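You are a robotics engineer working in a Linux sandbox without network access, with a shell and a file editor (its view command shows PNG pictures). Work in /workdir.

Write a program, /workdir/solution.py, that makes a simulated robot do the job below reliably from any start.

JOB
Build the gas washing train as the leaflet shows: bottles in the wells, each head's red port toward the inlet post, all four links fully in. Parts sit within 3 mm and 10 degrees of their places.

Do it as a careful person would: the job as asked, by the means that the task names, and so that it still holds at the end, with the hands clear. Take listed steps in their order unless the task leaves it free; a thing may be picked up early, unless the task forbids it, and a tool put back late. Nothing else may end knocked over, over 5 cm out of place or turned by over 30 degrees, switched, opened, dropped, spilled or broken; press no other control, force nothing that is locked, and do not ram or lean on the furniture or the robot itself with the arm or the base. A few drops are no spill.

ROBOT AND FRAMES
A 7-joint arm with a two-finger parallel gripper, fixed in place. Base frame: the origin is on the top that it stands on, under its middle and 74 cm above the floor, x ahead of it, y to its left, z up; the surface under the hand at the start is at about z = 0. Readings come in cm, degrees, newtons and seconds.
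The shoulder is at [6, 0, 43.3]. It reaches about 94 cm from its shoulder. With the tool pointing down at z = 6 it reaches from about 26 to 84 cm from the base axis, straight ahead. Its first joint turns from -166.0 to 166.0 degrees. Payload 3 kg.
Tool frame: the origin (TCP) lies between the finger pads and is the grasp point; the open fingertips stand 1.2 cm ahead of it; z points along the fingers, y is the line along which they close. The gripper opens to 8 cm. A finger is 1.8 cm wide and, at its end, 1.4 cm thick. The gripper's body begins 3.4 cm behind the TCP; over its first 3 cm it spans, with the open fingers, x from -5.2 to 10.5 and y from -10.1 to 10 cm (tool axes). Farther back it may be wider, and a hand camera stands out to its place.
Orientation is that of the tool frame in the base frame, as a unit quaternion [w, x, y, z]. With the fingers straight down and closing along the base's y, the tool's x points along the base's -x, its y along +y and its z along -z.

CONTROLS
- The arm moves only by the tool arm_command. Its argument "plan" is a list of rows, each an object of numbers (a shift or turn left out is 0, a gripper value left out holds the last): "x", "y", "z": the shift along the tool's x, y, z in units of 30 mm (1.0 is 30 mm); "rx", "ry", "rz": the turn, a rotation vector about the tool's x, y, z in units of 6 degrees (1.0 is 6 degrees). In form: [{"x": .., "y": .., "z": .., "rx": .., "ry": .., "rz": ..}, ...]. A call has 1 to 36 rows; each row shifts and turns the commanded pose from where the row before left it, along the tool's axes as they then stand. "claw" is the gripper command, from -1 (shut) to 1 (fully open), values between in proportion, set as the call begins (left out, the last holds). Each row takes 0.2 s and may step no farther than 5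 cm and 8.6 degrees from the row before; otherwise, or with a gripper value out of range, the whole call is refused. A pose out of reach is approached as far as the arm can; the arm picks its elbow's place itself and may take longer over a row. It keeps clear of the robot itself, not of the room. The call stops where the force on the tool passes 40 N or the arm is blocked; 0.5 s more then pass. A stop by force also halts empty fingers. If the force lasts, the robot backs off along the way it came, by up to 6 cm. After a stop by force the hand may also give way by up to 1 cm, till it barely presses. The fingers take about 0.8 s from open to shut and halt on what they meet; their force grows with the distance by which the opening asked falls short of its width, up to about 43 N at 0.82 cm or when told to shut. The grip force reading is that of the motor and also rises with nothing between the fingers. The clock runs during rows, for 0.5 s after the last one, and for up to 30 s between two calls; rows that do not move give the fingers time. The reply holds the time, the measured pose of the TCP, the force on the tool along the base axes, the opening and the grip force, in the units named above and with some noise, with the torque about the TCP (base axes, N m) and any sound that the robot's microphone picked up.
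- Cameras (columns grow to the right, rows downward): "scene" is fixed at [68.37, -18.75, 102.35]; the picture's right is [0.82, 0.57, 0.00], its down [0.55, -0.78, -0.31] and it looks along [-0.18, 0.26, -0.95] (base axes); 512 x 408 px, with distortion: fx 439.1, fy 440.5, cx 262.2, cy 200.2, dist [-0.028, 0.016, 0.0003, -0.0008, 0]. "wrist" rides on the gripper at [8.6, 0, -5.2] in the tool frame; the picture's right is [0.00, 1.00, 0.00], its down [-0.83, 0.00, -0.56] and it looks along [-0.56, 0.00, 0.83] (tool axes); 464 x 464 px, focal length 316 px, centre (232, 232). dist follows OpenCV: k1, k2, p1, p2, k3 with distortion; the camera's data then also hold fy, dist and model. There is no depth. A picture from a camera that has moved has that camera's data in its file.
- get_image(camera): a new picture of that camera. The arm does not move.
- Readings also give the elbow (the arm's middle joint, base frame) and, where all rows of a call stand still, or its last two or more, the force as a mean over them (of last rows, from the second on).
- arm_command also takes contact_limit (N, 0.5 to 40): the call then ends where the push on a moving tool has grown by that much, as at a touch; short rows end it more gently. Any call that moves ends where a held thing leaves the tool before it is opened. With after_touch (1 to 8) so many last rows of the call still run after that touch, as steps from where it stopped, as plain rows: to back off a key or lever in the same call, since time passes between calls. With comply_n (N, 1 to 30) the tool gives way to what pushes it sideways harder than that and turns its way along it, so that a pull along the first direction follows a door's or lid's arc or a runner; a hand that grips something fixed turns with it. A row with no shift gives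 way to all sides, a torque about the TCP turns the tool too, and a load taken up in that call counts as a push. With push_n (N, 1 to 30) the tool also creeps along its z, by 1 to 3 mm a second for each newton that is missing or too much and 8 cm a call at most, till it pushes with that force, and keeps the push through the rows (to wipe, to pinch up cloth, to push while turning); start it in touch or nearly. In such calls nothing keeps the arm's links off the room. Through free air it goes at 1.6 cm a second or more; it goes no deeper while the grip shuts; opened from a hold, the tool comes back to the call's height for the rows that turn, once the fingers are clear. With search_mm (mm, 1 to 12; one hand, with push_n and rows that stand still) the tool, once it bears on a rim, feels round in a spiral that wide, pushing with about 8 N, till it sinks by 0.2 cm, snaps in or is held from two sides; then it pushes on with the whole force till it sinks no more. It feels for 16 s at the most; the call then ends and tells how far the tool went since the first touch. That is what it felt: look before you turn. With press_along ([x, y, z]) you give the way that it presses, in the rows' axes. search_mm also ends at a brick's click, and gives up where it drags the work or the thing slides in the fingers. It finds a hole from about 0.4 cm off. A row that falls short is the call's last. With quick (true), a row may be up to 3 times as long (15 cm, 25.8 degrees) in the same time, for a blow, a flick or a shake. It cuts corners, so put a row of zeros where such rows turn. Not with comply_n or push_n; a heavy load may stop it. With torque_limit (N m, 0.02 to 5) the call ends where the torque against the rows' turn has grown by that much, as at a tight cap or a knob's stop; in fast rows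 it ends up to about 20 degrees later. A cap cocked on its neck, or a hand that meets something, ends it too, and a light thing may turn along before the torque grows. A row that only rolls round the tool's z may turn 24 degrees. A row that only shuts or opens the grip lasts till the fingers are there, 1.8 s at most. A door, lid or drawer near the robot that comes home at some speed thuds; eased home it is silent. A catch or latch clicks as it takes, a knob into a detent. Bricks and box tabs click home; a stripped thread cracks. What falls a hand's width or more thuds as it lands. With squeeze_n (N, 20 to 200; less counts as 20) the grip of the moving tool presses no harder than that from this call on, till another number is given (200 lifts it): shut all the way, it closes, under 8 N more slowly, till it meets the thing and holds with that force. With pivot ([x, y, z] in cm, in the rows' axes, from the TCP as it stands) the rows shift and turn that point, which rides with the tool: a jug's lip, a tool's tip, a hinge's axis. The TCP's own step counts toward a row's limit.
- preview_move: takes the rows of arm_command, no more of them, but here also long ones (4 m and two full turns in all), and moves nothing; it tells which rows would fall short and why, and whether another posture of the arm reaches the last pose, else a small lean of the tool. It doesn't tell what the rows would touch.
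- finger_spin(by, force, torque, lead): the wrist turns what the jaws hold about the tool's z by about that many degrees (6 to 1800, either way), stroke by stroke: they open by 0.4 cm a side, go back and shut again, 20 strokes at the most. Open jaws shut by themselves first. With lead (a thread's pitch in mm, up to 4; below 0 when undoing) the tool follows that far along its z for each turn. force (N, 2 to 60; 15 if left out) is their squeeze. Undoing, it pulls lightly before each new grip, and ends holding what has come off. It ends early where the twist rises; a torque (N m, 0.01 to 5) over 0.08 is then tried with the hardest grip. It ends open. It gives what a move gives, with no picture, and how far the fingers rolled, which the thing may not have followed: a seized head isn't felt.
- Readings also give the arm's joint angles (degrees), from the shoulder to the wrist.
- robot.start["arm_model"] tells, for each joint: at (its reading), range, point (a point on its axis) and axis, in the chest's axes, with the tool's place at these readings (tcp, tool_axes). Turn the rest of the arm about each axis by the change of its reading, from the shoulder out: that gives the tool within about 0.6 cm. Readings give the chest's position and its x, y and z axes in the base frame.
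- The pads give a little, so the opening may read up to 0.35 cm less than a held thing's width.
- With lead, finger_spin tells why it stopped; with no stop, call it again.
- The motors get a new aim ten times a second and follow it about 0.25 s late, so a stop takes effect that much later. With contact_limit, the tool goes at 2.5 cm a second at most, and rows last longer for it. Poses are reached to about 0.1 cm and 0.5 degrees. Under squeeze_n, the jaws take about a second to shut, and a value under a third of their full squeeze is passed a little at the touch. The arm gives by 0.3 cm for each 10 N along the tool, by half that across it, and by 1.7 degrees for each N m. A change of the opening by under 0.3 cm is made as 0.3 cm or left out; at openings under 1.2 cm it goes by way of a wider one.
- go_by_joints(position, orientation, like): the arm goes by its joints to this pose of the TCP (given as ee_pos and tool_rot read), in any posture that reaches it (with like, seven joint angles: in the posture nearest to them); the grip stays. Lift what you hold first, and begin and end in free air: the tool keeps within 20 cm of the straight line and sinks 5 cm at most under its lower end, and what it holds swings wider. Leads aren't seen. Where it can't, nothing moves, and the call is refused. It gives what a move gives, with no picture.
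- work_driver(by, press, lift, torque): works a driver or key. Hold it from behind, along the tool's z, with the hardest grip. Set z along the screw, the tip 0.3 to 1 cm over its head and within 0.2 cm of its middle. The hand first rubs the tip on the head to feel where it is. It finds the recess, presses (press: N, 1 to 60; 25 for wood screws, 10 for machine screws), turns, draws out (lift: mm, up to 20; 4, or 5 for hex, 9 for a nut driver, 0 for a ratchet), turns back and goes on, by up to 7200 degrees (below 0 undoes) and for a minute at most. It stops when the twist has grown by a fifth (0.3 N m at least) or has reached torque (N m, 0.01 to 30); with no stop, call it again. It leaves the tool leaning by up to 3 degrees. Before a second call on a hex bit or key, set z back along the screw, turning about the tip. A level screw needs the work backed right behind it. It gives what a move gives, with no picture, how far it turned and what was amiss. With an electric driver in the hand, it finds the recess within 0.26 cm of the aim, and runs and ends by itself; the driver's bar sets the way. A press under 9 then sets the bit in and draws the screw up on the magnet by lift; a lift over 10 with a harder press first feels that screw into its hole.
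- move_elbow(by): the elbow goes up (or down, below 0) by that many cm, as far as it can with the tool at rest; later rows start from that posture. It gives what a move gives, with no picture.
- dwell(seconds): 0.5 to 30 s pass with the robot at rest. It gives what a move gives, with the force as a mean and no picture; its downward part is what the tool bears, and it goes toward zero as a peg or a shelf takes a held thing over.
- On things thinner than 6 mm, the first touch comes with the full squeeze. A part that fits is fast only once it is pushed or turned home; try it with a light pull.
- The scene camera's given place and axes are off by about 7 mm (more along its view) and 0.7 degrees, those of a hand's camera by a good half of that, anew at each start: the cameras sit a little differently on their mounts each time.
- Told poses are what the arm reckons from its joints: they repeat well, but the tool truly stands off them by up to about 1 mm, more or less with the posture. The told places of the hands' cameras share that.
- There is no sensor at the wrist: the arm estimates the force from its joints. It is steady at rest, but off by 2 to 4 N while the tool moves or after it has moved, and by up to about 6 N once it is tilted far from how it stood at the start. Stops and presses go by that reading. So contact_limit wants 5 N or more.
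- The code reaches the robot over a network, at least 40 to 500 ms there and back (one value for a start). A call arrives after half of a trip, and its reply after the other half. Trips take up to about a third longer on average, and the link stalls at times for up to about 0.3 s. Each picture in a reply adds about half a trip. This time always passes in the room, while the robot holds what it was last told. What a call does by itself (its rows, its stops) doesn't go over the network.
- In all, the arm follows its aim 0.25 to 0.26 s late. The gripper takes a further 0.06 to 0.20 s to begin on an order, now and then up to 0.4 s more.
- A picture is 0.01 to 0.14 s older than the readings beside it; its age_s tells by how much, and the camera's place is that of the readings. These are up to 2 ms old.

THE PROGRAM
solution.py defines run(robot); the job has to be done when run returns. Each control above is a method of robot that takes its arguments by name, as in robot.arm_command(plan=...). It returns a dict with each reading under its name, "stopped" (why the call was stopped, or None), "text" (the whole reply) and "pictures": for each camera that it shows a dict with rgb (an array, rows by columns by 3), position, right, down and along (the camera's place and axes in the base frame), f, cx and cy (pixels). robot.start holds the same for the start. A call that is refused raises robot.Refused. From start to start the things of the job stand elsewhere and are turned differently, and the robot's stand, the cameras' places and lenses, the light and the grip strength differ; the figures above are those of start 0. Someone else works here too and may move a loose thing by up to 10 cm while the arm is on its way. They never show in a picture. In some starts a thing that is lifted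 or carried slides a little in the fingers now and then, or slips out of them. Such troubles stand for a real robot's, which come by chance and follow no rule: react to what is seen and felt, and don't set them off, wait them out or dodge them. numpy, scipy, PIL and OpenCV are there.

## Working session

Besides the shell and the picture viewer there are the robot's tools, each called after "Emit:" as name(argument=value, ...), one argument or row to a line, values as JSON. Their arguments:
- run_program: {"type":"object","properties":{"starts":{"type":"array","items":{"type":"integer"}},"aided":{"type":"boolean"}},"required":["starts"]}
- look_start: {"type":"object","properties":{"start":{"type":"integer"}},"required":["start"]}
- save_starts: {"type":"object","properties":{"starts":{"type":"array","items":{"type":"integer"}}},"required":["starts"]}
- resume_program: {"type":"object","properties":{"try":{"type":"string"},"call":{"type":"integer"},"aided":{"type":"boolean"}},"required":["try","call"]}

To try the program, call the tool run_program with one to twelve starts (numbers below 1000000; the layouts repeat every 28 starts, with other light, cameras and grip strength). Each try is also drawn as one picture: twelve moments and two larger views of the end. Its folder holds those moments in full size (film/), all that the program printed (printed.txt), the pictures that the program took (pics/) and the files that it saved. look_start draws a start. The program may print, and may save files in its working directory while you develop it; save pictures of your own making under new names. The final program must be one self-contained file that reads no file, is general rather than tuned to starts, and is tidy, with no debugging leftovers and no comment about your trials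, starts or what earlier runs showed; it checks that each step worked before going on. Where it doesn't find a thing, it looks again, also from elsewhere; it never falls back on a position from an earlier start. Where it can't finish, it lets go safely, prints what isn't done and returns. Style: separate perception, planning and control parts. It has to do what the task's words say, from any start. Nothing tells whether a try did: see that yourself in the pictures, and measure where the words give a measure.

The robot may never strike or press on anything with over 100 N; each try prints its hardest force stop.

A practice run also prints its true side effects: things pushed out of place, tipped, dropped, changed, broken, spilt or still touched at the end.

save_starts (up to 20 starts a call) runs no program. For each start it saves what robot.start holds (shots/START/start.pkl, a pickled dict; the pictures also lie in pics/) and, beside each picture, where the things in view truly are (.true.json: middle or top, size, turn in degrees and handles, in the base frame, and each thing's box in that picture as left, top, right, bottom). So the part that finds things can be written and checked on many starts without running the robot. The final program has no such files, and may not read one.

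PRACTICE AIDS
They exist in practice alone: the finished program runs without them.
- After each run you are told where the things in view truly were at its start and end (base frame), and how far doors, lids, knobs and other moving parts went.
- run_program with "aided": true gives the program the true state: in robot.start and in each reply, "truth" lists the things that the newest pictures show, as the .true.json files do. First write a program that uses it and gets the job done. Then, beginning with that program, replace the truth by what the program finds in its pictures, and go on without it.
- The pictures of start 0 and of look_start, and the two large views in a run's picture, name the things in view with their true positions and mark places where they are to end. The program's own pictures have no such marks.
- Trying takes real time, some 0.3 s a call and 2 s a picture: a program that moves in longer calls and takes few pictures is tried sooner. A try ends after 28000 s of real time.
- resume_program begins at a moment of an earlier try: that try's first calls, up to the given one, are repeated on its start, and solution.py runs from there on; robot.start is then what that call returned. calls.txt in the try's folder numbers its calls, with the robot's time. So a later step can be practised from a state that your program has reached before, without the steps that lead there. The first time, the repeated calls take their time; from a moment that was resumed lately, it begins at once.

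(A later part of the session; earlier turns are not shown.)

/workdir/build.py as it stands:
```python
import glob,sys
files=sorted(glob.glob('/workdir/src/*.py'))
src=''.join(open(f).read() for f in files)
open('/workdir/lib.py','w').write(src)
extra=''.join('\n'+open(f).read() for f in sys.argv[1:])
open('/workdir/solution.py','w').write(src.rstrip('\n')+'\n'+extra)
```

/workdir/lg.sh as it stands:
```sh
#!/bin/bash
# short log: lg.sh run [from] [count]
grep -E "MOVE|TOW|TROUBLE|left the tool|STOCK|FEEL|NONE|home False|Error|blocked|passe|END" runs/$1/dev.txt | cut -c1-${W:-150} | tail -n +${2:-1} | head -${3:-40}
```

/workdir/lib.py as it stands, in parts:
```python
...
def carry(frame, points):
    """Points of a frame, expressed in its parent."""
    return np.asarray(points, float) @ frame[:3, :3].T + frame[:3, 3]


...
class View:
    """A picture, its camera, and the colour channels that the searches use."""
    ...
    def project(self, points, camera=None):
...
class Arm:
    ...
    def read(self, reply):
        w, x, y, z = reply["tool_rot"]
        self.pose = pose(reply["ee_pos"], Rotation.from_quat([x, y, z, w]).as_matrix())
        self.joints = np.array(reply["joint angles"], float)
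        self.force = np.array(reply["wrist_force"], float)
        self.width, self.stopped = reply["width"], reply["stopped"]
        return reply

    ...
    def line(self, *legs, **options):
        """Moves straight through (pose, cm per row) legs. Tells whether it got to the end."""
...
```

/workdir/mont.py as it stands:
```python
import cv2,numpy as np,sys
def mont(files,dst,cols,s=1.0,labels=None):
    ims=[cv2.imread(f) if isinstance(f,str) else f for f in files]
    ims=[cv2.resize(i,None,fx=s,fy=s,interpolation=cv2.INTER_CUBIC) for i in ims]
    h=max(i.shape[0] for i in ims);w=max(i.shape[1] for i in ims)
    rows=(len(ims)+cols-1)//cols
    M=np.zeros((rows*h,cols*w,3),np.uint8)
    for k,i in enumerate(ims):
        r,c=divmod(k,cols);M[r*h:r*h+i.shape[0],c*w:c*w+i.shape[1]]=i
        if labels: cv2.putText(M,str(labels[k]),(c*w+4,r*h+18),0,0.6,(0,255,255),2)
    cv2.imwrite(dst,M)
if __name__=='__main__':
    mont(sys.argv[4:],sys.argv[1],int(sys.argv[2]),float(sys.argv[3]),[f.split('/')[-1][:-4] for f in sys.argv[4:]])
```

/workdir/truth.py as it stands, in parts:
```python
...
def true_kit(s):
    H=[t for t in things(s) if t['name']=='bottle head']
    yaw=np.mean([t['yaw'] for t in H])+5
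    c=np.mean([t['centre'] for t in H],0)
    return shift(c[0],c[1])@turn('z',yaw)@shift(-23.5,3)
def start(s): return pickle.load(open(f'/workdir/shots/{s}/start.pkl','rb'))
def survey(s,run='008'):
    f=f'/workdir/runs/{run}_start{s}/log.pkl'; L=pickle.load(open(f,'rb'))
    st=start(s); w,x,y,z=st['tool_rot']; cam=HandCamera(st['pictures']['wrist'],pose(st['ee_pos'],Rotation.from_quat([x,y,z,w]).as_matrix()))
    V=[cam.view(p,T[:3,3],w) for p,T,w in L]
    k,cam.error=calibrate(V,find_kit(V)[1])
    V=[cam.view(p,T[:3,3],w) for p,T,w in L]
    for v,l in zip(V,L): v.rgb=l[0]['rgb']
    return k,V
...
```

```bash
cd /workdir; python3 build.py dev.py
```

```text
(no output)
```

Emit:
run_program(
  starts=[181,140,143,148,149,150,154,155,158,160,163,164],
)

```text
start 181: the program ran to its end; ended at 746 s after 405 calls; force stops 0; side effects: none; picture: runs/027_start181/film.png
truly, at the start (base frame, cm): gas washing bottle middle [32.8, 16.6, 5.3], turned -163.0 degrees; bottle head middle [78.0, -3.6, 6.9], turned 25.0 degrees; tube link middle [72.0, -0.4, 3.3], turned -139.0 degrees; gas washing bottle middle [26.7, 15.8, 5.3], turned -63.0 degrees; bottle head middle [78.0, 2.6, 6.9], turned -40.0 degrees; tube link middle [63.0, 0.5, 3.3], turned 141.0 degrees; gas washing bottle middle [48.3, 16.9, 5.3], turned 72.0 degrees; bottle head middle [78.0, 8.8, 6.9], turned 15.0 degrees; tube link middle [55.0, 1.0, 3.3], turned -82.0 degrees; gas washing bottle middle [27.8, 0.2, 5.3], turned 0.0 degrees; bottle head middle [78.0, 15.0, 6.9], turned -20.0 degrees; tube link middle [84.4, 14.5, 1.7], turned -45.0 degrees; gas train leaflet middle [63.4, 35.7, 13.3], turned -12.0 degrees; bottle block middle [54.0, 8.7, 6.9],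 turned 0.0 degrees; gas train kit board middle [54.5, 5.7, 4.7], turned 0.0 degrees
truly, at the end (base frame, cm): gas washing bottle middle [60.1, 8.7, 6.5], turned 152.0 degrees; bottle head middle [48.9, 8.6, 8.3], turned 0.0 degrees; tube link middle [51.7, 8.7, 13.9], turned -178.0 degrees; gas washing bottle middle [54.5, 8.7, 6.5], turned 149.0 degrees; bottle head middle [60.2, 8.7, 8.3], turned 0.0 degrees; tube link middle [57.3, 8.7, 13.9], turned 180.0 degrees; gas washing bottle middle [65.7, 8.7, 6.5], turned 118.0 degrees; bottle head middle [65.7, 8.8, 8.3], turned -1.0 degrees; tube link middle [63.0, 8.7, 13.9], turned 1.0 degrees; gas washing bottle middle [49.0, 8.7, 6.5], turned -120.0 degrees; bottle head middle [54.5, 8.7, 8.3], turned 0.0 degrees; tube link middle [46.1, 8.6, 13.9], turned 177.0 degrees; bottle block middle [54.0, 8.7, 6.9], turned 0.0 degrees; gas train kit board middle [54.5, 5.7, 4.7], turned 0.0 degrees; gas train leaflet middle [63.4, 35.7, 13.3], turned -12.0 degrees
the link is not in the fingers; looking again
The gas washing train is built.

start 140: the program ran to its end; ended at 716 s after 382 calls; force stops 0; side effects: none; picture: runs/027_start140/film.png
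truly, at the start (base frame, cm): gas washing bottle middle [36.7, 12.9, 5.3], turned 17.0 degrees; bottle head middle [83.0, 1.4, 6.9], turned 25.0 degrees; tube link middle [77.1, 6.3, 3.3], turned 107.0 degrees; gas washing bottle middle [44.9, 20.5, 5.3], turned -136.0 degrees; bottle head middle [83.0, 7.6, 6.9], turned -40.0 degrees; tube link middle [56.0, 1.2, 3.3], turned 0.0 degrees; gas washing bottle middle [29.1, -3.2, 5.3], turned 91.0 degrees; bottle head middle [83.0, 13.8, 6.9], turned 15.0 degrees; tube link middle [64.5, 4.7, 3.3], turned 85.0 degrees; gas washing bottle middle [32.8, 5.2, 5.3], turned 0.0 degrees; bottle head middle [83.0, 20.0, 6.9], turned -20.0 degrees; tube link middle [52.2, 25.7, 1.2], turned -145.0 degrees; bottle block middle [59.0, 13.7, 6.9], turned 0.0 degrees; gas train kit board middle [59.5, 10.7, 4.7], turned 0.0 degrees
truly, at the end (base frame, cm): gas washing bottle middle [53.9, 13.7, 6.5], turned 32.0 degrees; bottle head middle [53.9, 13.6, 8.3], turned -2.0 degrees; tube link middle [68.0, 13.6, 13.9], turned 1.0 degrees; gas washing bottle middle [59.6, 13.7, 6.5], turned -165.0 degrees; bottle head middle [65.1, 13.6, 8.3], turned -2.0 degrees; tube link middle [56.8, 13.6, 13.9], turned 2.0 degrees; gas washing bottle middle [70.7, 13.7, 6.5], turned -2.0 degrees; bottle head middle [70.8, 13.7, 8.3], turned 4.0 degrees; tube link middle [62.3, 13.6, 13.9], turned -179.0 degrees; gas washing bottle middle [65.1, 13.6, 6.5], turned -107.0 degrees; bottle head middle [59.5, 13.6, 8.3], turned -1.0 degrees; tube link middle [51.1, 13.6, 13.9], turned 179.0 degrees; bottle block middle [59.0, 13.7, 6.9], turned 0.0 degrees; gas train kit board middle [59.5, 10.7, 4.7], turned 0.0 degrees; gas train leaflet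 middle [63.9, 40.7, 13.3], turned 10.0 degrees
The gas washing train is built.

start 143: the program ran to its end; ended at 535 s after 321 calls; force stops 0; side effects: none; picture: runs/027_start143/film.png
truly, at the start (base frame, cm): gas washing bottle middle [40.6, -8.9, 5.3], turned -144.0 degrees; bottle head middle [59.7, -57.7, 6.9], turned -20.0 degrees; tube link middle [33.5, -27.3, 3.3], turned -135.0 degrees; gas washing bottle middle [32.8, -17.3, 5.3], turned -140.0 degrees; bottle head middle [64.1, -53.3, 6.9], turned -85.0 degrees; tube link middle [40.4, -38.7, 3.3], turned -45.0 degrees; gas washing bottle middle [21.4, -23.4, 5.3], turned 23.0 degrees; bottle head middle [68.4, -48.9, 6.9], turned -30.0 degrees; tube link middle [52.7, -44.5, 3.3], turned 6.0 degrees; gas washing bottle middle [26.9, -19.5, 5.3], turned -45.0 degrees; bottle head middle [72.8, -44.5, 6.9], turned -65.0 degrees; tube link middle [59.5, -27.3, 3.3], turned 58.0 degrees; bottle block middle [51.4, -32.0, 6.9], turned -45.0 degrees; gas train kit board middle [49.6, -34.5, 4.7], turned -45.0 degrees; gas train leaflet middle [75.2, -14.7, 13.3], turned -62.0 degrees
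truly, at the end (base frame, cm): gas washing bottle middle [55.8, -36.4, 6.5], turned -143.0 degrees; bottle head middle [47.8, -28.4, 8.3], turned -45.0 degrees; tube link middle [49.9, -30.5, 13.9], turned -44.0 degrees; gas washing bottle middle [47.8, -28.5, 6.5], turned -139.0 degrees; bottle head middle [55.8, -36.4, 8.3], turned -45.0 degrees; tube link middle [45.9, -26.5, 13.9], turned -44.0 degrees; gas washing bottle middle [59.7, -40.3, 6.5], turned -52.0 degrees; bottle head middle [59.8, -40.3, 8.3], turned -46.0 degrees; tube link middle [57.8, -38.4, 13.9], turned -44.0 degrees; gas washing bottle middle [51.8, -32.4, 6.5], turned -135.0 degrees; bottle head middle [51.9, -32.4, 8.3], turned -45.0 degrees; tube link middle [53.8, -34.4, 13.9], turned 134.0 degrees; bottle block middle [51.4, -32.0, 6.9], turned -45.0 degrees; gas train kit board middle [49.6, -34.5, 4.7], turned -45.0 degrees; gas train leaflet middle [75.2, -14.7, 13.3], turned -62.0 degrees
The gas washing train is built.

start 148: the program ran to its end; ended at 642 s after 376 calls; force stops 0; side effects: none; picture: runs/027_start148/film.png
truly, at the start (base frame, cm): gas washing bottle middle [24.2, 26.2, 5.3], turned 145.0 degrees; bottle head middle [64.8, 52.6, 6.9], turned 70.0 degrees; tube link middle [19.5, 33.3, 3.3], turned -72.0 degrees; gas washing bottle middle [31.9, 13.5, 5.3], turned 52.0 degrees; bottle head middle [60.4, 57.0, 6.9], turned 5.0 degrees; tube link middle [48.5, 43.7, 3.3], turned 151.0 degrees; gas washing bottle middle [37.3, 53.0, 5.3], turned 83.0 degrees; bottle head middle [56.0, 61.4, 6.9], turned 60.0 degrees; tube link middle [46.8, 37.3, 3.3], turned 39.0 degrees; gas washing bottle middle [26.6, 19.8, 5.3], turned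 45.0 degrees; bottle head middle [51.6, 65.8, 6.9], turned 25.0 degrees; tube link middle [60.0, 39.8, 0.9], turned -180.0 degrees; bottle block middle [39.1, 44.3, 6.9], turned 45.0 degrees; gas train kit board middle [41.6, 42.6, 4.7], turned 45.0 degrees; gas train leaflet middle [14.9, 62.0, 13.3], turned 55.0 degrees
truly, at the end (base frame, cm): gas washing bottle middle [39.5, 44.7, 6.5], turned 178.0 degrees; bottle head middle [35.5, 40.7, 8.3], turned 46.0 degrees; tube link middle [45.4, 50.7, 13.9], turned -134.0 degrees; gas washing bottle middle [47.4, 52.7, 6.5], turned -22.0 degrees; bottle head middle [43.5, 48.7, 8.3], turned 46.0 degrees; tube link middle [41.4, 46.7, 13.9], turned -135.0 degrees; gas washing bottle middle [43.4, 48.7, 6.5], turned 68.0 degrees; bottle head middle [47.4, 52.7, 8.3], turned 45.0 degrees; tube link middle [37.5, 42.7, 13.9], turned -134.0 degrees; gas washing bottle middle [35.5, 40.7, 6.5], turned 15.0 degrees; bottle head middle [39.5, 44.8, 8.3], turned 47.0 degrees; tube link middle [33.6, 38.8, 13.9], turned 44.0 degrees; bottle block middle [39.1, 44.3, 6.9], turned 45.0 degrees; gas train kit board middle [41.6, 42.6, 4.7], turned 45.0 degrees; gas train leaflet middle [14.9, 62.0, 13.3], turned 55.0 degrees
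The gas washing train is built.

start 149: the program ran to its end; ended at 687 s after 397 calls; force stops 0; side effects: none; picture: runs/027_start149/film.png
truly, at the start (base frame, cm): gas washing bottle middle [20.3, 49.3, 5.3], turned -16.0 degrees; bottle head middle [57.7, 59.7, 6.9], turned 70.0 degrees; tube link middle [41.0, 34.5, 1.2], turned 162.0 degrees; gas washing bottle middle [11.9, 38.5, 5.3], turned -76.0 degrees; bottle head middle [53.3, 64.1, 6.9], turned 5.0 degrees; tube link middle [35.1, 43.4, 3.3], turned 139.0 degrees; gas washing bottle middle [45.7, 41.6, 5.3], turned 113.0 degrees; bottle head middle [48.9, 68.5, 6.9], turned 60.0 degrees; tube link middle [46.1, 47.9, 3.3], turned -60.0 degrees; gas washing bottle middle [19.5, 26.9, 5.3], turned 45.0 degrees; bottle head middle [44.5, 72.9, 6.9], turned 25.0 degrees; tube link middle [27.2, 23.3, 1.7], turned 142.0 degrees; gas train leaflet middle [8.3, 67.8, 13.3], turned 37.0 degrees; bottle block middle [32.0, 51.4, 6.9], turned 45.0 degrees; gas train kit board middle [34.5, 49.6, 4.7], turned 45.0 degrees
truly, at the end (base frame, cm): gas washing bottle middle [32.4, 51.8, 6.5], turned 14.0 degrees; bottle head middle [28.4, 47.9, 8.3], turned 46.0 degrees; tube link middle [26.5, 45.9, 13.9], turned 46.0 degrees; gas washing bottle middle [28.4, 47.8, 6.5], turned -45.0 degrees; bottle head middle [36.3, 55.8, 8.3], turned 46.0 degrees; tube link middle [38.3, 57.8, 13.9], turned -136.0 degrees; gas washing bottle middle [40.3, 59.7, 6.5], turned 127.0 degrees; bottle head middle [40.3, 59.8, 8.3], turned 44.0 degrees; tube link middle [34.4, 53.8, 13.9], turned -134.0 degrees; gas washing bottle middle [36.3, 55.8, 6.5], turned 60.0 degrees; bottle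 head middle [32.5, 51.9, 8.3], turned 45.0 degrees; tube link middle [30.5, 49.9, 13.9], turned 44.0 degrees; bottle block middle [32.0, 51.4, 6.9], turned 45.0 degrees; gas train kit board middle [34.5, 49.7, 4.7], turned 45.0 degrees; gas train leaflet middle [8.3, 67.8, 13.3], turned 37.0 degrees
The gas washing train is built.

start 150: the program ran to its end; ended at 905 s after 413 calls; force stops 0; side effects: none; picture: runs/027_start150/film.png
truly, at the start (base frame, cm): gas washing bottle middle [32.9, 17.0, 5.3], turned 114.0 degrees; bottle head middle [78.0, -3.6, 6.9], turned 25.0 degrees; tube link middle [51.4, 17.9, 3.3], turned 114.0 degrees; gas washing bottle middle [28.6, -6.2, 5.3], turned -70.0 degrees; bottle head middle [78.0, 2.6, 6.9], turned -40.0 degrees; tube link middle [54.9, 2.8, 3.3], turned -164.0 degrees; gas washing bottle middle [36.2, -3.9, 5.3], turned 56.0 degrees; bottle head middle [78.0, 8.8, 6.9], turned 15.0 degrees; tube link middle [61.3, 3.0, 3.3], turned -14.0 degrees; gas washing bottle middle [27.8, 0.2, 5.3], turned 0.0 degrees; bottle head middle [78.0, 15.0, 6.9], turned -20.0 degrees; tube link middle [60.0, -7.5, 1.7], turned -133.0 degrees; bottle block middle [54.0, 8.7, 6.9], turned 0.0 degrees; gas train kit board middle [54.5, 5.7, 4.7], turned 0.0 degrees; gas train leaflet middle [63.5, 34.9, 13.3], turned -8.0 degrees
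truly, at the end (base frame, cm): gas washing bottle middle [48.9, 8.7, 6.5], turned 99.0 degrees; bottle head middle [48.9, 8.7, 8.3], turned 0.0 degrees; tube link middle [62.9, 8.6, 13.9], turned -179.0 degrees; gas washing bottle middle [65.7, 8.6, 6.5], turned -146.0 degrees; bottle head middle [60.2, 8.6, 8.3], turned 0.0 degrees; tube link middle [46.1, 8.7, 13.9], turned 1.0 degrees; gas washing bottle middle [54.5, 8.7, 6.5], turned 56.0 degrees; bottle head middle [65.8, 8.7, 8.3], turned 0.0 degrees; tube link middle [51.8, 8.6, 13.9], turned -1.0 degrees; gas washing bottle middle [60.1, 8.6, 6.5], turned -105.0 degrees; bottle head middle [54.5, 8.6, 8.3], turned 0.0 degrees; tube link middle [57.3, 8.6, 13.9], turned -179.0 degrees; bottle block middle [54.0, 8.7, 6.9], turned 0.0 degrees; gas train kit board middle [54.5, 5.7, 4.7], turned 0.0 degrees; gas train leaflet middle [63.5, 34.9, 13.3], turned -8.0 degrees
The gas washing train is built.

start 154: the program ran to its end; ended at 1714 s after 1021 calls; force stops 0; side effects: trap link3 on the floor; picture: runs/027_start154/film.png
truly, at the start (base frame, cm): gas washing bottle middle [34.5, 5.1, 5.3], turned 117.0 degrees; bottle head middle [78.0, -3.6, 6.9], turned 25.0 degrees; tube link middle [25.8, -7.1, 3.3], turned 27.0 degrees; gas washing bottle middle [26.2, 12.8, 5.3], turned -112.0 degrees; bottle head middle [78.0, 2.6, 6.9], turned -40.0 degrees; tube link middle [58.8, 1.1, 3.3], turned -1.0 degrees; gas washing bottle middle [52.5, 15.4, 5.3], turned -114.0 degrees; bottle head middle [78.0, 8.8, 6.9], turned 15.0 degrees; tube link middle [58.1, -3.8, 3.3], turned 0.0 degrees; gas washing bottle middle [27.8, 0.2, 5.3], turned 0.0 degrees; bottle head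 middle [78.0, 15.0, 6.9], turned -20.0 degrees; tube link middle [68.2, 21.2, 0.9], turned -66.0 degrees; gas train leaflet middle [59.0, 36.2, 13.3], turned 5.0 degrees; bottle block middle [54.0, 8.7, 6.9], turned 0.0 degrees; gas train kit board middle [54.5, 5.7, 4.7], turned 0.0 degrees
truly, at the end (base frame, cm): gas washing bottle middle [48.9, 8.7, 6.5], turned 148.0 degrees; bottle head middle [48.9, 8.7, 8.3], turned 0.0 degrees; tube link middle [51.7, 8.7, 13.9], turned -180.0 degrees; gas washing bottle middle [54.5, 8.7, 6.5], turned 90.0 degrees; bottle head middle [60.1, 8.7, 8.3], turned -1.0 degrees; tube link middle [63.0, 8.7, 13.9], turned 1.0 degrees; gas washing bottle middle [60.1, 8.7, 6.5], turned -174.0 degrees; bottle head middle [65.7, 8.8, 8.3], turned 0.0 degrees; tube link middle [57.4, 8.7, 13.9], turned 1.0 degrees; gas washing bottle middle [65.7, 8.7, 6.5], turned -105.0 degrees; bottle head middle [54.5, 8.7, 8.3], turned 0.0 degrees; tube link middle [24.1, -27.5, -73.3], turned -171.0 degrees; bottle block middle [54.0, 8.7, 6.9], turned 0.0 degrees; gas train kit board middle [54.5, 5.7, 4.7], turned 0.0 degrees
the bottle is not in the fingers; looking again
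the link is not in the fingers; looking again
no way was found to go on; looking again
no way was found to go on; looking again
no way was found to go on; looking again
no way was found to go on; looking again
no way was found to go on; looking again
no way was found to go on; looking again
no way was found to go on; looking again
no way was found to go on; looking again
Not done: link 1

start 155: the program ran to its end; ended at 1322 s after 625 calls; force stops 0; side effects: none; picture: runs/027_start155/film.png
truly, at the start (base frame, cm): gas washing bottle middle [46.6, 55.7, 5.3], turned -163.0 degrees; bottle head middle [57.7, 59.7, 6.9], turned 70.0 degrees; tube link middle [28.8, 21.0, 0.9], turned 61.0 degrees; gas washing bottle middle [23.0, 56.3, 5.3], turned 121.0 degrees; bottle head middle [53.3, 64.1, 6.9], turned 5.0 degrees; tube link middle [39.0, 48.4, 3.3], turned -86.0 degrees; gas washing bottle middle [18.3, 53.2, 5.3], turned -166.0 degrees; bottle head middle [48.9, 68.5, 6.9], turned 60.0 degrees; tube link middle [34.5, 40.6, 3.3], turned 45.0 degrees; gas washing bottle middle [19.5, 26.9, 5.3], turned 45.0 degrees; bottle head middle [44.5, 72.9, 6.9], turned 25.0 degrees; tube link middle [28.6, 61.9, 1.7], turned 133.0 degrees
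truly, at the end (base frame, cm): gas washing bottle middle [32.4, 51.8, 6.5], turned -163.0 degrees; bottle head middle [28.5, 47.9, 8.3], turned 44.0 degrees; tube link middle [30.5, 49.8, 13.9], turned -135.0 degrees; gas washing bottle middle [36.4, 55.8, 6.5], turned 150.0 degrees; bottle head middle [36.4, 55.8, 8.3], turned 44.0 degrees; tube link middle [38.4, 57.7, 13.9], turned -136.0 degrees; gas washing bottle middle [40.4, 59.7, 6.5], turned 0.0 degrees; bottle head middle [40.4, 59.7, 8.3], turned 44.0 degrees; tube link middle [34.5, 53.9, 13.9], turned 46.0 degrees; gas washing bottle middle [28.4, 47.9, 6.5], turned 31.0 degrees; bottle head middle [32.5, 51.8, 8.3], turned 45.0 degrees; tube link middle [26.4, 45.8, 13.9], turned -135.0 degrees; bottle block middle [32.0, 51.4, 6.9], turned 45.0 degrees; gas train kit board middle [34.5, 49.6, 4.7], turned 45.0 degrees; gas train leaflet middle [8.3, 68.6, 13.3], turned 51.0 degrees
the bottle is not in the fingers; looking again
the link is not in the fingers; looking again
the link is not in the fingers; looking again
The gas washing train is built.

start 158: the program ran to its end; ended at 726 s after 370 calls; force stops 0; side effects: none; picture: runs/027_start158/film.png
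truly, at the start (base frame, cm): gas washing bottle middle [64.2, 20.3, 5.3], turned 108.0 degrees; bottle head middle [78.0, 1.4, 6.9], turned 25.0 degrees; tube link middle [40.3, -0.1, 3.3], turned 171.0 degrees; gas washing bottle middle [29.0, -0.7, 5.3], turned -72.0 degrees; bottle head middle [78.0, 7.6, 6.9], turned -40.0 degrees; tube link middle [48.8, 1.1, 3.3], turned 116.0 degrees; gas washing bottle middle [32.5, 29.4, 2.1], turned -33.0 degrees; bottle head middle [78.0, 13.8, 6.9], turned 15.0 degrees; tube link middle [56.4, 6.3, 3.3], turned 167.0 degrees; gas washing bottle middle [27.8, 5.2, 5.3], turned 0.0 degrees; bottle head middle [78.0, 20.0, 6.9], turned -20.0 degrees; tube link middle [72.9, 19.5, 3.3], turned -102.0 degrees; bottle block middle [54.0, 13.7, 6.9], turned 0.0 degrees; gas train kit board middle [54.5, 10.7, 4.7], turned 0.0 degrees
truly, at the end (base frame, cm): gas washing bottle middle [54.5, 13.7, 6.5], turned 108.0 degrees; bottle head middle [48.9, 13.7, 8.3], turned 0.0 degrees; tube link middle [51.7, 13.7, 13.9], turned -179.0 degrees; gas washing bottle middle [48.9, 13.7, 6.5], turned 168.0 degrees; bottle head middle [60.2, 13.7, 8.3], turned -1.0 degrees; tube link middle [57.4, 13.7, 13.9], turned 180.0 degrees; gas washing bottle middle [60.1, 13.7, 6.5], turned -34.0 degrees; bottle head middle [65.8, 13.6, 8.3], turned 0.0 degrees; tube link middle [63.0, 13.6, 13.9], turned 180.0 degrees; gas washing bottle middle [65.7, 13.7, 6.5], turned -120.0 degrees; bottle head middle [54.6, 13.7, 8.3], turned 0.0 degrees; tube link middle [46.1, 13.7, 13.9], turned -179.0 degrees; bottle block middle [54.0, 13.7, 6.9], turned 0.0 degrees; gas train kit board middle [54.5, 10.7, 4.7], turned 0.0 degrees; gas train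 leaflet middle [49.8, 41.8, 13.3], turned -5.0 degrees
The gas washing train is built.

start 160: the program ran to its end; ended at 811 s after 430 calls; force stops 0; side effects: none; picture: runs/027_start160/film.png
truly, at the start (base frame, cm): gas washing bottle middle [59.3, 21.0, 5.3], turned 144.0 degrees; bottle head middle [83.0, 1.4, 6.9], turned 25.0 degrees; tube link middle [73.0, -2.6, 1.7], turned 48.0 degrees; gas washing bottle middle [38.8, 18.2, 5.3], turned -126.0 degrees; bottle head middle [83.0, 7.6, 6.9], turned -40.0 degrees; tube link middle [56.0, 7.4, 3.3], turned -154.0 degrees; gas washing bottle middle [46.8, 20.2, 5.3], turned -4.0 degrees; bottle head middle [83.0, 13.8, 6.9], turned 15.0 degrees; tube link middle [63.2, 1.2, 3.3], turned 0.0 degrees; gas washing bottle middle [32.8, 5.2, 5.3], turned 0.0 degrees; bottle head middle [83.0, 20.0, 6.9], turned -20.0 degrees; tube link middle [43.5, -4.8, 1.1], turned 173.0 degrees; gas train leaflet middle [55.4, 43.2, 13.3], turned -7.0 degrees
truly, at the end (base frame, cm): gas washing bottle middle [70.7, 13.6, 6.5], turned 144.0 degrees; bottle head middle [53.9, 13.7, 8.3], turned 0.0 degrees; tube link middle [51.2, 13.7, 13.9], turned 0.0 degrees; gas washing bottle middle [59.6, 13.7, 6.5], turned -126.0 degrees; bottle head middle [65.2, 13.7, 8.3], turned -1.0 degrees; tube link middle [68.0, 13.6, 13.9], turned -179.0 degrees; gas washing bottle middle [65.1, 13.7, 6.5], turned -2.0 degrees; bottle head middle [70.8, 13.6, 8.3], turned 0.0 degrees; tube link middle [62.5, 13.6, 13.9], turned 1.0 degrees; gas washing bottle middle [53.9, 13.7, 6.5], turned -135.0 degrees; bottle head middle [59.6, 13.6, 8.3], turned 0.0 degrees; tube link middle [56.8, 13.7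, 13.9], turned -1.0 degrees; bottle block middle [59.0, 13.7, 6.9], turned 0.0 degrees; gas train kit board middle [59.5, 10.7, 4.7], turned 0.0 degrees; gas train leaflet middle [55.4, 43.2, 13.3], turned -7.0 degrees
The gas washing train is built.

start 163: the program ran to its end; ended at 829 s after 440 calls; force stops 0; side effects: none; picture: runs/027_start163/film.png
truly, at the start (base frame, cm): gas washing bottle middle [32.2, -5.8, 5.3], turned -26.0 degrees; bottle head middle [83.0, -3.6, 6.9], turned 25.0 degrees; tube link middle [67.4, 16.1, 3.3], turned 39.0 degrees; gas washing bottle middle [23.1, 17.5, 1.6], turned 88.0 degrees; bottle head middle [83.0, 2.6, 6.9], turned -40.0 degrees; tube link middle [55.3, 1.9, 3.3], turned 48.0 degrees; gas washing bottle middle [49.5, 19.9, 5.3], turned 61.0 degrees; bottle head middle [83.0, 8.8, 6.9], turned 15.0 degrees; tube link middle [63.2, -3.8, 3.3], turned 0.0 degrees; gas washing bottle middle [32.8, 0.2, 5.3], turned 0.0 degrees; bottle head middle [83.0, 15.0, 6.9], turned -20.0 degrees; tube link middle [79.3, 21.4, 1.3], turned -146.0 degrees
truly, at the end (base frame, cm): gas washing bottle middle [53.9, 8.7, 6.5], turned -131.0 degrees; bottle head middle [54.0, 8.8, 8.3], turned 0.0 degrees; tube link middle [68.0, 8.7, 13.9], turned 1.0 degrees; gas washing bottle middle [65.2, 8.7, 6.5], turned 132.0 degrees; bottle head middle [65.2, 8.7, 8.3], turned 0.0 degrees; tube link middle [56.8, 8.7, 13.9], turned 180.0 degrees; gas washing bottle middle [70.7, 8.7, 6.5], turned 91.0 degrees; bottle head middle [70.8, 8.7, 8.3], turned 0.0 degrees; tube link middle [62.4, 8.7, 13.9], turned 0.0 degrees; gas washing bottle middle [59.5, 8.7, 6.5], turned -60.0 degrees; bottle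 head middle [59.6, 8.7, 8.3], turned -1.0 degrees; tube link middle [51.2, 8.7, 13.9], turned 1.0 degrees; bottle block middle [59.0, 8.7, 6.9], turned 0.0 degrees; gas train kit board middle [59.5, 5.7, 4.7], turned 0.0 degrees; gas train leaflet middle [57.5, 37.5, 13.3], turned 10.0 degrees
The gas washing train is built.

start 164: the program ran to its end; ended at 779 s after 391 calls; force stops 0; side effects: none; picture: runs/027_start164/film.png
truly, at the start (base frame, cm): gas washing bottle middle [35.2, 5.3, 5.3], turned 108.0 degrees; bottle head middle [78.0, 1.4, 6.9], turned 25.0 degrees; tube link middle [59.7, 21.3, 3.3], turned -114.0 degrees; gas washing bottle middle [48.8, 29.6, 1.6], turned -173.0 degrees; bottle head middle [78.0, 7.6, 6.9], turned -40.0 degrees; tube link middle [50.9, 5.0, 3.3], turned 128.0 degrees; gas washing bottle middle [38.0, 21.5, 5.3], turned 159.0 degrees; bottle head middle [78.0, 13.8, 6.9], turned 15.0 degrees; tube link middle [58.2, 1.2, 3.3], turned 0.0 degrees; gas washing bottle middle [27.8, 5.2, 5.3], turned 0.0 degrees; bottle head middle [78.0, 20.0, 6.9], turned -20.0 degrees; tube link middle [67.2, 27.0, 0.9], turned -165.0 degrees; gas train leaflet middle [50.6, 43.5, 13.3], turned -8.0 degrees; bottle block middle [54.0, 13.7, 6.9], turned 0.0 degrees; gas train kit board middle [54.5, 10.7, 4.7], turned 0.0 degrees
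truly, at the end (base frame, cm): gas washing bottle middle [65.8, 13.7, 6.5], turned 78.0 degrees; bottle head middle [48.9, 13.7, 8.3], turned -1.0 degrees; tube link middle [62.9, 13.7, 13.9], turned 179.0 degrees; gas washing bottle middle [60.2, 13.7, 6.5], turned -57.0 degrees; bottle head middle [60.2, 13.7, 8.3], turned 0.0 degrees; tube link middle [57.3, 13.7, 13.9], turned -180.0 degrees; gas washing bottle middle [54.6, 13.7, 6.5], turned 129.0 degrees; bottle head middle [65.7, 13.6, 8.3], turned 0.0 degrees; tube link middle [51.8, 13.7, 13.9], turned 0.0 degrees; gas washing bottle middle [48.9, 13.7, 6.5], turned -135.0 degrees; bottle head middle [54.6, 13.7, 8.3], turned -1.0 degrees; tube link middle [46.2, 13.7, 13.9], turned 1.0 degrees; bottle block middle [54.0, 13.7, 6.9], turned 0.0 degrees; gas train kit board middle [54.5, 10.7, 4.7], turned 0.0 degrees; gas train leaflet middle [50.6, 43.5, 13.3], turned -8.0 degrees
The gas washing train is built.
```

```bash
cd /workdir; ./lg.sh 027_start154 1 30; grep -n -B16 -A8 "link is not in" runs/027_start154/dev.txt | cut -c1-200
```

```text
  58.7 #37 STOCK 16 views; missing []
  58.7 #37 MOVE 0 link (4.22 -7.60 1.00 t0.0 y-1.3) PARK (-18.00 9.00 1.00 t0.0 y150.0)  w1.3 lean 0/0 cost 0.4 1.3 cpu 19
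 107.3 #57 MOVE 1 bottle (-20.00 -3.60 1.00 t0.0 y0.1) SEAT (-5.60 0.00 2.20 t0.0 y-165.0)  w3.2 lean 15/15 cost 1.7 0.1 cpu 42
 164.3 #78 MOVE 2 bottle (-28.34 4.14 1.00 t0.0 y0.1) SEAT (0.00 0.00 2.20 t0.0 y-165.0)  w3.2 lean 0/0 cost 2.1 0.5 cpu 14
 193.1 #88   stop: stopped in row 5: the held thing left the tool; the commanded pose is  F [0.1, 0.8, -0.4] w 0.0 at [26.27, 12.84, 15.14]
 193.1 #88 TROUBLE the bottle is not in the fingers
 203.5 #96 STOCK 31 views; missing []
 203.5 #96 MOVE 3 bottle (-28.17 4.18 1.00 t0.0 y0.1) SEAT (0.00 0.00 2.20 t0.0 y-165.0)  w3.2 lean 0/0 cost 2.1 0.5 cpu 14
 251.8 #121 MOVE 4 bottle (-1.96 6.72 1.00 t0.0 y0.1) SEAT (5.60 0.00 2.20 t0.0 y30.0)  w3.2 lean 0/0 cost 0.4 0.2 cpu 13
 291.8 #142 MOVE 5 bottle (-26.70 -8.50 1.00 t0.0 y0.1) SEAT (11.20 0.00 2.20 t0.0 y30.0)  w3.2 lean 0/0 cost 2.0 0.5 cpu 13
 339.6 #167 MOVE 6 head (23.51 0.08 11.40 t0.0 y11.2) SEAT (11.20 0.00 12.80 t0.0 y-0.0)  w3.4 lean 0/0 cost 1.9 0.7 cpu 11
 376.6 #187 MOVE 7 head (23.51 -6.09 11.40 t0.0 y-42.0) SEAT (5.60 0.00 12.80 t0.0 y-0.0)  w3.4 lean 0/0 cost 1.9 0.7 cpu 13
 415.8 #208 MOVE 8 head (23.51 6.33 11.40 t0.0 y-22.4) SEAT (0.00 0.00 12.80 t0.0 y-0.0)  w3.4 lean 0/0 cost 2.0 0.8 cpu 12
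 456.4 #230 MOVE 9 head (23.53 -12.30 11.40 t0.0 y23.3) SEAT (-5.60 0.00 12.80 t0.0 y-0.0)  w3.4 lean 0/0 cost 2.0 0.8 cpu 11
 496.0 #252 MOVE 10 link (-18.04 9.02 1.00 t0.0 y150.3) SEAT (8.40 0.00 11.60 t0.0 y-0.0)  w1.3 lean 0/0 cost 0.5 0.2 cpu 1
 519.4 #271 MOVE 11 link (3.63 -12.49 1.00 t0.0 y-0.3) SEAT (2.80 0.00 11.60 t0.0 y-0.0)  w1.3 lean 0/0 cost 1.8 0.0 cpu 0
 542.2 #291 MOVE 12 link (-28.74 -15.84 1.00 t0.0 y27.0) SEAT (-2.80 0.00 11.60 t0.0 y-0.0)  w1.3 lean 0/0 cost 1.4 0.4 cpu 1
 573.5 #314 MOVE 13 link (11.59 11.67 1.12 t92.1 y114.6) PARK (-22.65 -9.01 1.64 t90.0 y30.0) PINCH w1.8 lean 13/4 cost 2.6 2.3 cpu 11
 633.2 #345 STOCK 88 views; missing []
 633.2 #345 MOVE 14 link (-22.54 -8.98 1.64 t90.0 y-150.9) PARK (-18.00 -14.50 1.00 t0.0 y-30.0)  w4.4 lean 50/40 cost 0.9 3.3 cpu 5
 657.1 #357   stop: the held thing left the tool; the commanded pose is now the measured o F [-1.0, 0.9, 0.0] w 0.0 at [34.5, -2.79, 19.94]
 657.1 #357 TROUBLE a move was stopped: the held thing left the tool; the commanded pose is now the measured one
 657.1 #357 TROUBLE the link is not in the fingers
 791.5 #441 STOCK 128 views; missing ['link']
 791.5 #441 MOVE none
 791.5 #441 TROUBLE no way was found to go on
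 920.6 #523 STOCK 166 views; missing ['link']
 920.6 #523 MOVE none
 920.6 #523 TROUBLE no way was found to go on
1051.9 #606 STOCK 204 views; missing ['link']
155- 570.8 #311   home True off [ 0.01 -0.04 -0.03] F [-0.6  0.8  0.4]
156- 573.5 #314   confirm v80 link  [0.82 0.  ] d [-0.01 -0.03  0.  ] (-2.78 -0.02 11.60 t0.0 y-0.1) 
157- 573.5 #314 MOVE 13 link (11.59 11.67 1.12 t92.1 y114.6) PARK (-22.65 -9.01 1.64 t90.0 y30.0) PINCH w1.8 lean 13/4 cost 2.6 2.3 cpu 11
158- 589.8 #318   confirm v81 link  [0.85 0.58] d [ 0.03 -0.04  0.  ] (11.61 11.65 1.12 t92.1 y114.2) 
159- 593.8 #320   confirm v82 link  [0.82 0.58] d [ 0.01 -0.03  0.  ] (11.62 11.63 1.07 t91.6 y114.7) 
160- 619.0 #336   stop: stopped in row 19: the force on the tool changed by as much as was ask F [0.9, 0.5, -0.5] w 1.7 at [33.32, -3.62, 2.58]
161- 622.2 #338   forget link (-22.65 -9.01 1.64 t90.0 y30.0)
162- 633.2 #345 STOCK 88 views; missing []
163- 633.2 #345     link (-22.54 -8.98 1.64 t90.0 y-150.9) level
164- 633.2 #345 MOVE 14 link (-22.54 -8.98 1.64 t90.0 y-150.9) PARK (-18.00 -14.50 1.00 t0.0 y-30.0)  w4.4 lean 50/40 cost 0.9 3.3 cpu 5
165- 644.4 #349   confirm v88 link  [0.88 0.67] d [ 0.03 -0.03  0.  ] (-22.46 -8.98 1.64 t90.0 y-151.7) 
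166- 648.0 #351   confirm v89 link  [0.74 0.67] d [-0.02  0.03  0.  ] (-22.53 -8.98 1.64 t90.0 y-150.8) 
167- 655.5 #356   POSTURE [-29, 3, 5, 159, 52, 53, -70] got [-32, 2, 13, 158, 35, 54, -7]
168- 657.1 #357   stop: the held thing left the tool; the commanded pose is now the measured o F [-1.0, 0.9, 0.0] w 0.0 at [34.5, -2.79, 19.94]
169- 657.1 #357 TROUBLE a move was stopped: the held thing left the tool; the commanded pose is now the measured one
170- 657.1 #357   forget link (-21.54 -9.17 18.40 t77.2 y-136.6)
171: 657.1 #357 TROUBLE the link is not in the fingers
172- 791.5 #441 STOCK 128 views; missing ['link']
173- 791.5 #441 MOVE none
174- 791.5 #441 TROUBLE no way was found to go on
175- 791.5 #441   POSTURE [-25, -2, 0, 140, 2, 83, 4] got [-17, -2, -8, 141, 2, 83, 4]
176- 799.8 #447   POSTURE [-35, 5, -1, 169, 81, 17, -61] got [-28, 5, -7, 169, 82, 17, -62]
177- 920.6 #523 STOCK 166 views; missing ['link']
178- 920.6 #523 MOVE none
179- 920.6 #523 TROUBLE no way was found to go on
```

View /workdir/runs/027_start154/film.png

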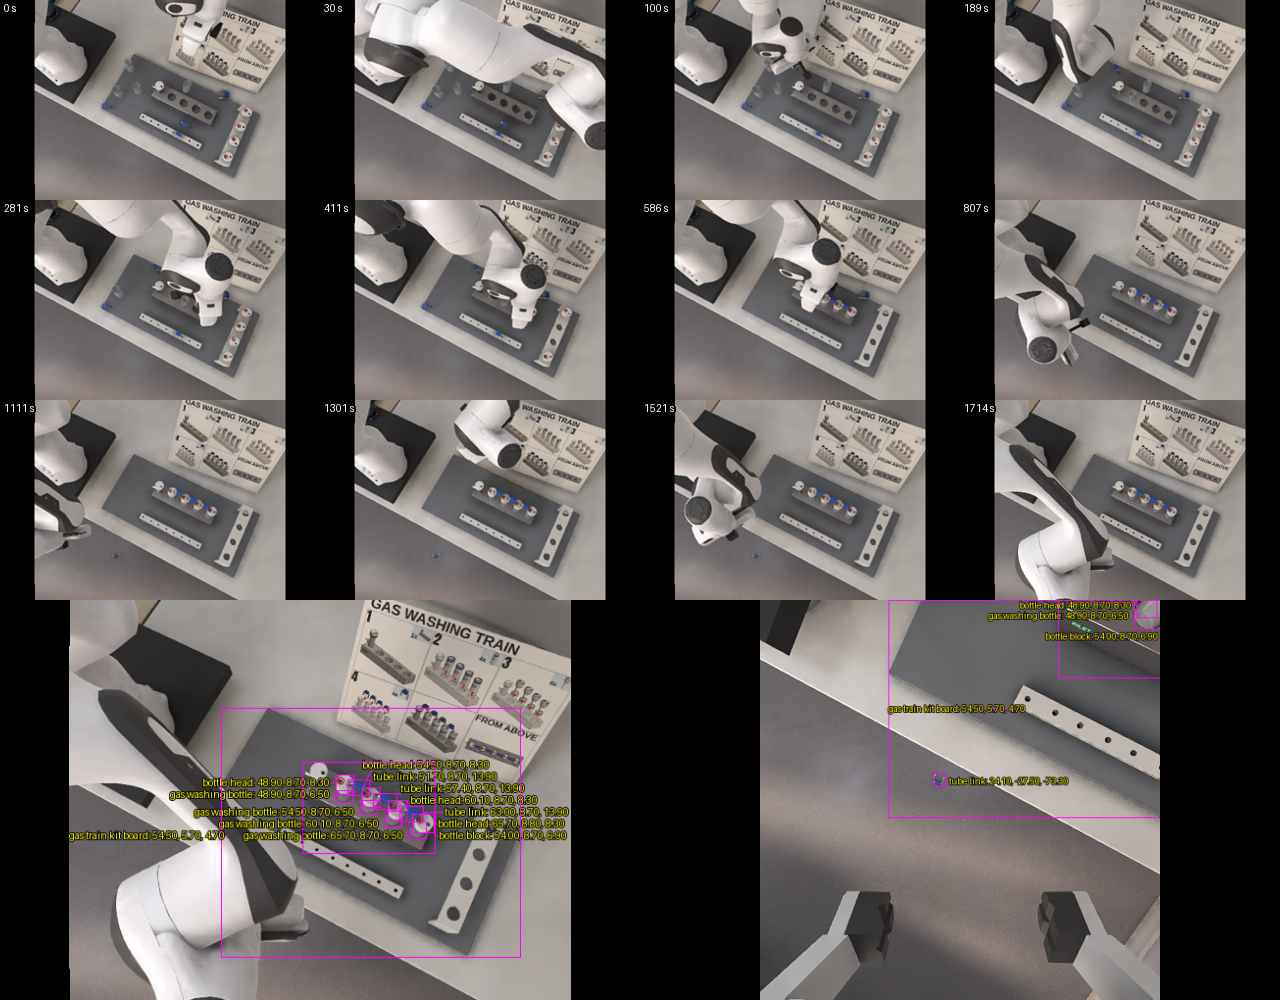

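```bash
cd /workdir; cat > t50.py <<'E'
import glob,re,numpy as np
for f in sorted(glob.glob('runs/0[12]*/dev.txt')):
    if f<'runs/018': continue
    L=open(f).read().split('\n')
    for i,l in enumerate(L):
        m=re.search(r'TROUBLE the (\w+) is not in the fingers',l)
        if not m: continue
        kind=m.group(1); fg=re.search(r'\(([^)]*)\)',L[i-1]).group(1).split()
        mv=[x for x in L[:i] if 'MOVE' in x][-1]; g=re.findall(r'\(([^)]*)\)',mv)
        a=np.array(g[0].split()[:3],float); p=np.array(fg[:3],float)
        before=[]
        # stock after
        j=next((k for k in range(i,len(L)) if 'STOCK' in L[k]),None)
        if j is None: continue
        c=[]
        for x in L[j+1:]:
            if 'MOVE' in x or 'TROUBLE' in x: break
            if re.search(r'  '+kind+r' \(',x) and 'forget' not in x:
                q=re.search(r'\(([^)]*)\)',x).group(1).split(); c.append((np.array(q[:3],float),q[3]))
        # those known before
        k0=max(k for k in range(i) if 'STOCK' in L[k]); old=[]
        for x in L[k0+1:i]:
            if 'MOVE' in x:
                g2=re.findall(r'\(([^)]*)\)',x)
                if x is not mv and 'PARK' in x: old.append(np.array(g2[1].split()[:3],float))
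            elif re.search(r'     '+kind+r' \(',x): 
                q=np.array(re.search(r'\(([^)]*)\)',x).group(1).split()[:3],float); old.append(q)
        old=[o for o in old if np.linalg.norm(o-a)>0.8]
        new=[(q,t) for q,t in c if all(np.linalg.norm(q-o)>0.8 for o in old)]
        stop=[x for x in L[i-4:i] if 'stop:' in x]
        print(f[5:-8],kind,'PINCH' if 'PINCH' in mv else '','from',a.round(0),'lost at',p.round(0),'swing' if stop and 'row' not in stop[-1] else 'line' if stop else '-','->',[(q.round(0).tolist(),t,round(float(np.linalg.norm((q-p)[:2])),1)) for q,t in new])
E
python3 t50.py
```

```text
018_start0 link PINCH from [-6. 10.  2.] lost at [-6. 10.  9.] line -> [([-6.0, 10.0, 3.0], 't117.0', 0.5)]
020_start32 link  from [-0. -7.  1.] lost at [-0. -7. 11.] swing -> [([9.0, -5.0, 6.0], 't179.2', 9.1)]
020_start32 link  from [-26.  -5.   2.] lost at [-21.  -8.  17.] swing -> [([-5.0, -11.0, 2.0], 't91.3', 15.6)]
020_start32 link  from [-23.  -9.   2.] lost at [-23.  -9.  11.] line -> [([-14.0, -14.0, 2.0], 't90.0', 9.7)]
020_start39 bottle PINCH from [-9. 12.  1.] lost at [-9. 12. 11.] line -> [([-11.0, 12.0, 1.0], 't90.2', 1.9)]
020_start40 head  from [24.  6. 11.] lost at [23.  6. 19.] line -> [([23.0, 6.0, 11.0], 't0.0', 0.0)]
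020_start46 link  from [ 2. -7.  1.] lost at [ 2. -7. 10.] line -> [([-0.0, -6.0, 2.0], 't90.0', 2.3)]
021_start29 bottle PINCH from [-34.   5.   1.] lost at [-34.   5.  13.] line -> [([-31.0, 3.0, 3.0], 't97.5', 3.4)]
021_start29 link PINCH from [32. -1.  1.] lost at [-23.  -9.   8.] line -> [([-23.0, -9.0, 2.0], 't90.0', 0.2)]
021_start49 bottle  from [-14.   8.   1.] lost at [-14.   8.   6.] line -> [([-14.0, 8.0, 1.0], 't0.0', 0.2)]
021_start49 link PINCH from [-2. -8.  1.] lost at [-21.   6.   3.] line -> [([-21.0, 6.0, 1.0], 't0.0', 0.0)]
021_start51 link PINCH from [19. 14.  1.] lost at [-20.  -9.  16.] swing -> [([-22.0, -5.0, 2.0], 't90.0', 4.3)]
021_start53 bottle  from [-20. -15.   1.] lost at [-20. -15.   8.] line -> [([-20.0, -15.0, 1.0], 't0.0', 0.2)]
021_start53 bottle  from [-20. -15.   1.] lost at [ -9. -13.  11.] swing -> [([-11.0, -13.0, 4.0], 't90.6', 2.1)]
021_start55 bottle  from [-20. -17.   1.] lost at [-20. -17.   7.] line -> [([-20.0, -17.0, 1.0], 't0.0', 0.1)]
021_start69 link PINCH from [31.  8.  2.] lost at [33.  8.  2.] line -> [([31.0, 8.0, 2.0], 't90.0', 1.8)]
026_start85 link PINCH from [32. -1.  1.] lost at [33. -2.  1.] - -> [([32.0, -1.0, 1.0], 't89.5', 1.3)]
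026_start86 link  from [ 7. -7.  1.] lost at [ 7. -7.  8.] line -> [([7.0, -8.0, 2.0], 't76.7', 1.1)]
026_start86 bottle  from [-26.   9.   1.] lost at [-26.   9.   7.] line -> [([-26.0, 9.0, 1.0], 't0.0', 0.2)]
026_start86 link  from [-27. -15.   2.] lost at [-20. -13.  17.] swing -> [([-29.0, 2.0, 2.0], 't90.0', 17.3)]
026_start86 link  from [-23.  -9.   2.] lost at [-22. -11.  18.] swing -> [([-16.0, -11.0, 2.0], 't90.0', 5.8)]
026_start90 bottle  from [1. 8. 1.] lost at [1. 8. 6.] line -> [([1.0, 8.0, 1.0], 't0.0', 0.2)]
026_start90 head  from [ 24. -12.  11.] lost at [ 23. -12.  19.] line -> [([24.0, -12.0, 11.0], 't0.0', 0.1)]
026_start91 bottle  from [-27.  -8.   1.] lost at [-27.  -9.   7.] line -> [([-27.0, -9.0, 1.0], 't0.0', 0.0)]
027_start154 bottle  from [-28.   4.   1.] lost at [-28.   4.   8.] line -> [([-28.0, 4.0, 1.0], 't0.0', 0.0)]
027_start154 link  from [-23.  -9.   2.] lost at [-22.  -9.  18.] swing -> []
027_start155 bottle  from [-9. 11.  1.] lost at [10.  1. 13.] swing -> [([8.0, 5.0, 3.0], 't90.2', 4.4)]
027_start155 link  from [-18.  -8.   1.] lost at [-18.  -7.  10.] line -> [([-4.0, -8.0, 2.0], 't90.0', 14.3)]
027_start155 link  from [-20.   1.   2.] lost at [-20.   1.   8.] line -> [([-20.0, 1.0, 2.0], 't90.0', 0.1)]
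027_start181 link  from [-22. -12.   2.] lost at [-19. -19.  17.] swing -> [([-33.0, -14.0, 2.0], 't90.0', 15.3)]
```

```bash
cd /workdir; export OMP_NUM_THREADS=1; cat truth.py | head -30; cat > t51.py <<'E'
from draw import *
from truth import *
ims=[]
for s in (0,3,8,9,14,5,13,22):
    st=start(s); v=View(st['pictures']['scene']); kit=true_kit(s)
    xs=np.arange(-60,75,0.5); ys=np.arange(50,-45,-0.5); X,Y=np.meshgrid(xs,ys)
    px=v.project(carry(kit,np.c_[X.ravel(),Y.ravel(),0*X.ravel()])).reshape(*X.shape,2).astype(np.float32)
    im=cv2.remap(np.ascontiguousarray(st['pictures']['scene']['rgb'][...,::-1]),px[...,0],px[...,1],cv2.INTER_LINEAR)
    for y in (-20,-30): cv2.line(im,(0,int((50-y)*2)),(30,int((50-y)*2)),(0,0,255),1)
    cv2.putText(im,str(s),(5,15),0,.5,(0,255,0),1); ims.append(im)
mont(ims,'v/a.png',4,1.3,None)
E
python3 t51.py
```

```text
import json,pickle,numpy as np
from lib import *
def things(s):
    T={}
    for ss in (s%28,s%28+28):
      for c in('scene','wrist'):
        try: J=json.load(open(f'/workdir/shots/{ss}/pics/000_{c}.true.json'))['things']
        except FileNotFoundError: continue
        for t in J:
            if not any(k[0]==t['name'] and np.linalg.norm(np.subtract(k[1],t['centre']))<.5 for k in T): T[(t['name'],tuple(t['centre']))]=t
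    return list(T.values())
def true_kit(s):
    H=[t for t in things(s) if t['name']=='bottle head']
    yaw=np.mean([t['yaw'] for t in H])+5
    c=np.mean([t['centre'] for t in H],0)
    return shift(c[0],c[1])@turn('z',yaw)@shift(-23.5,3)
def start(s): return pickle.load(open(f'/workdir/shots/{s}/start.pkl','rb'))
def survey(s,run='008'):
    f=f'/workdir/runs/{run}_start{s}/log.pkl'; L=pickle.load(open(f,'rb'))
    st=start(s); w,x,y,z=st['tool_rot']; cam=HandCamera(st['pictures']['wrist'],pose(st['ee_pos'],Rotation.from_quat([x,y,z,w]).as_matrix()))
    V=[cam.view(p,T[:3,3],w) for p,T,w in L]
    k,cam.error=calibrate(V,find_kit(V)[1])
    V=[cam.view(p,T[:3,3],w) for p,T,w in L]
    for v,l in zip(V,L): v.rgb=l[0]['rgb']
    return k,V
np.set_printoptions(precision=2,suppress=True,linewidth=170)
```

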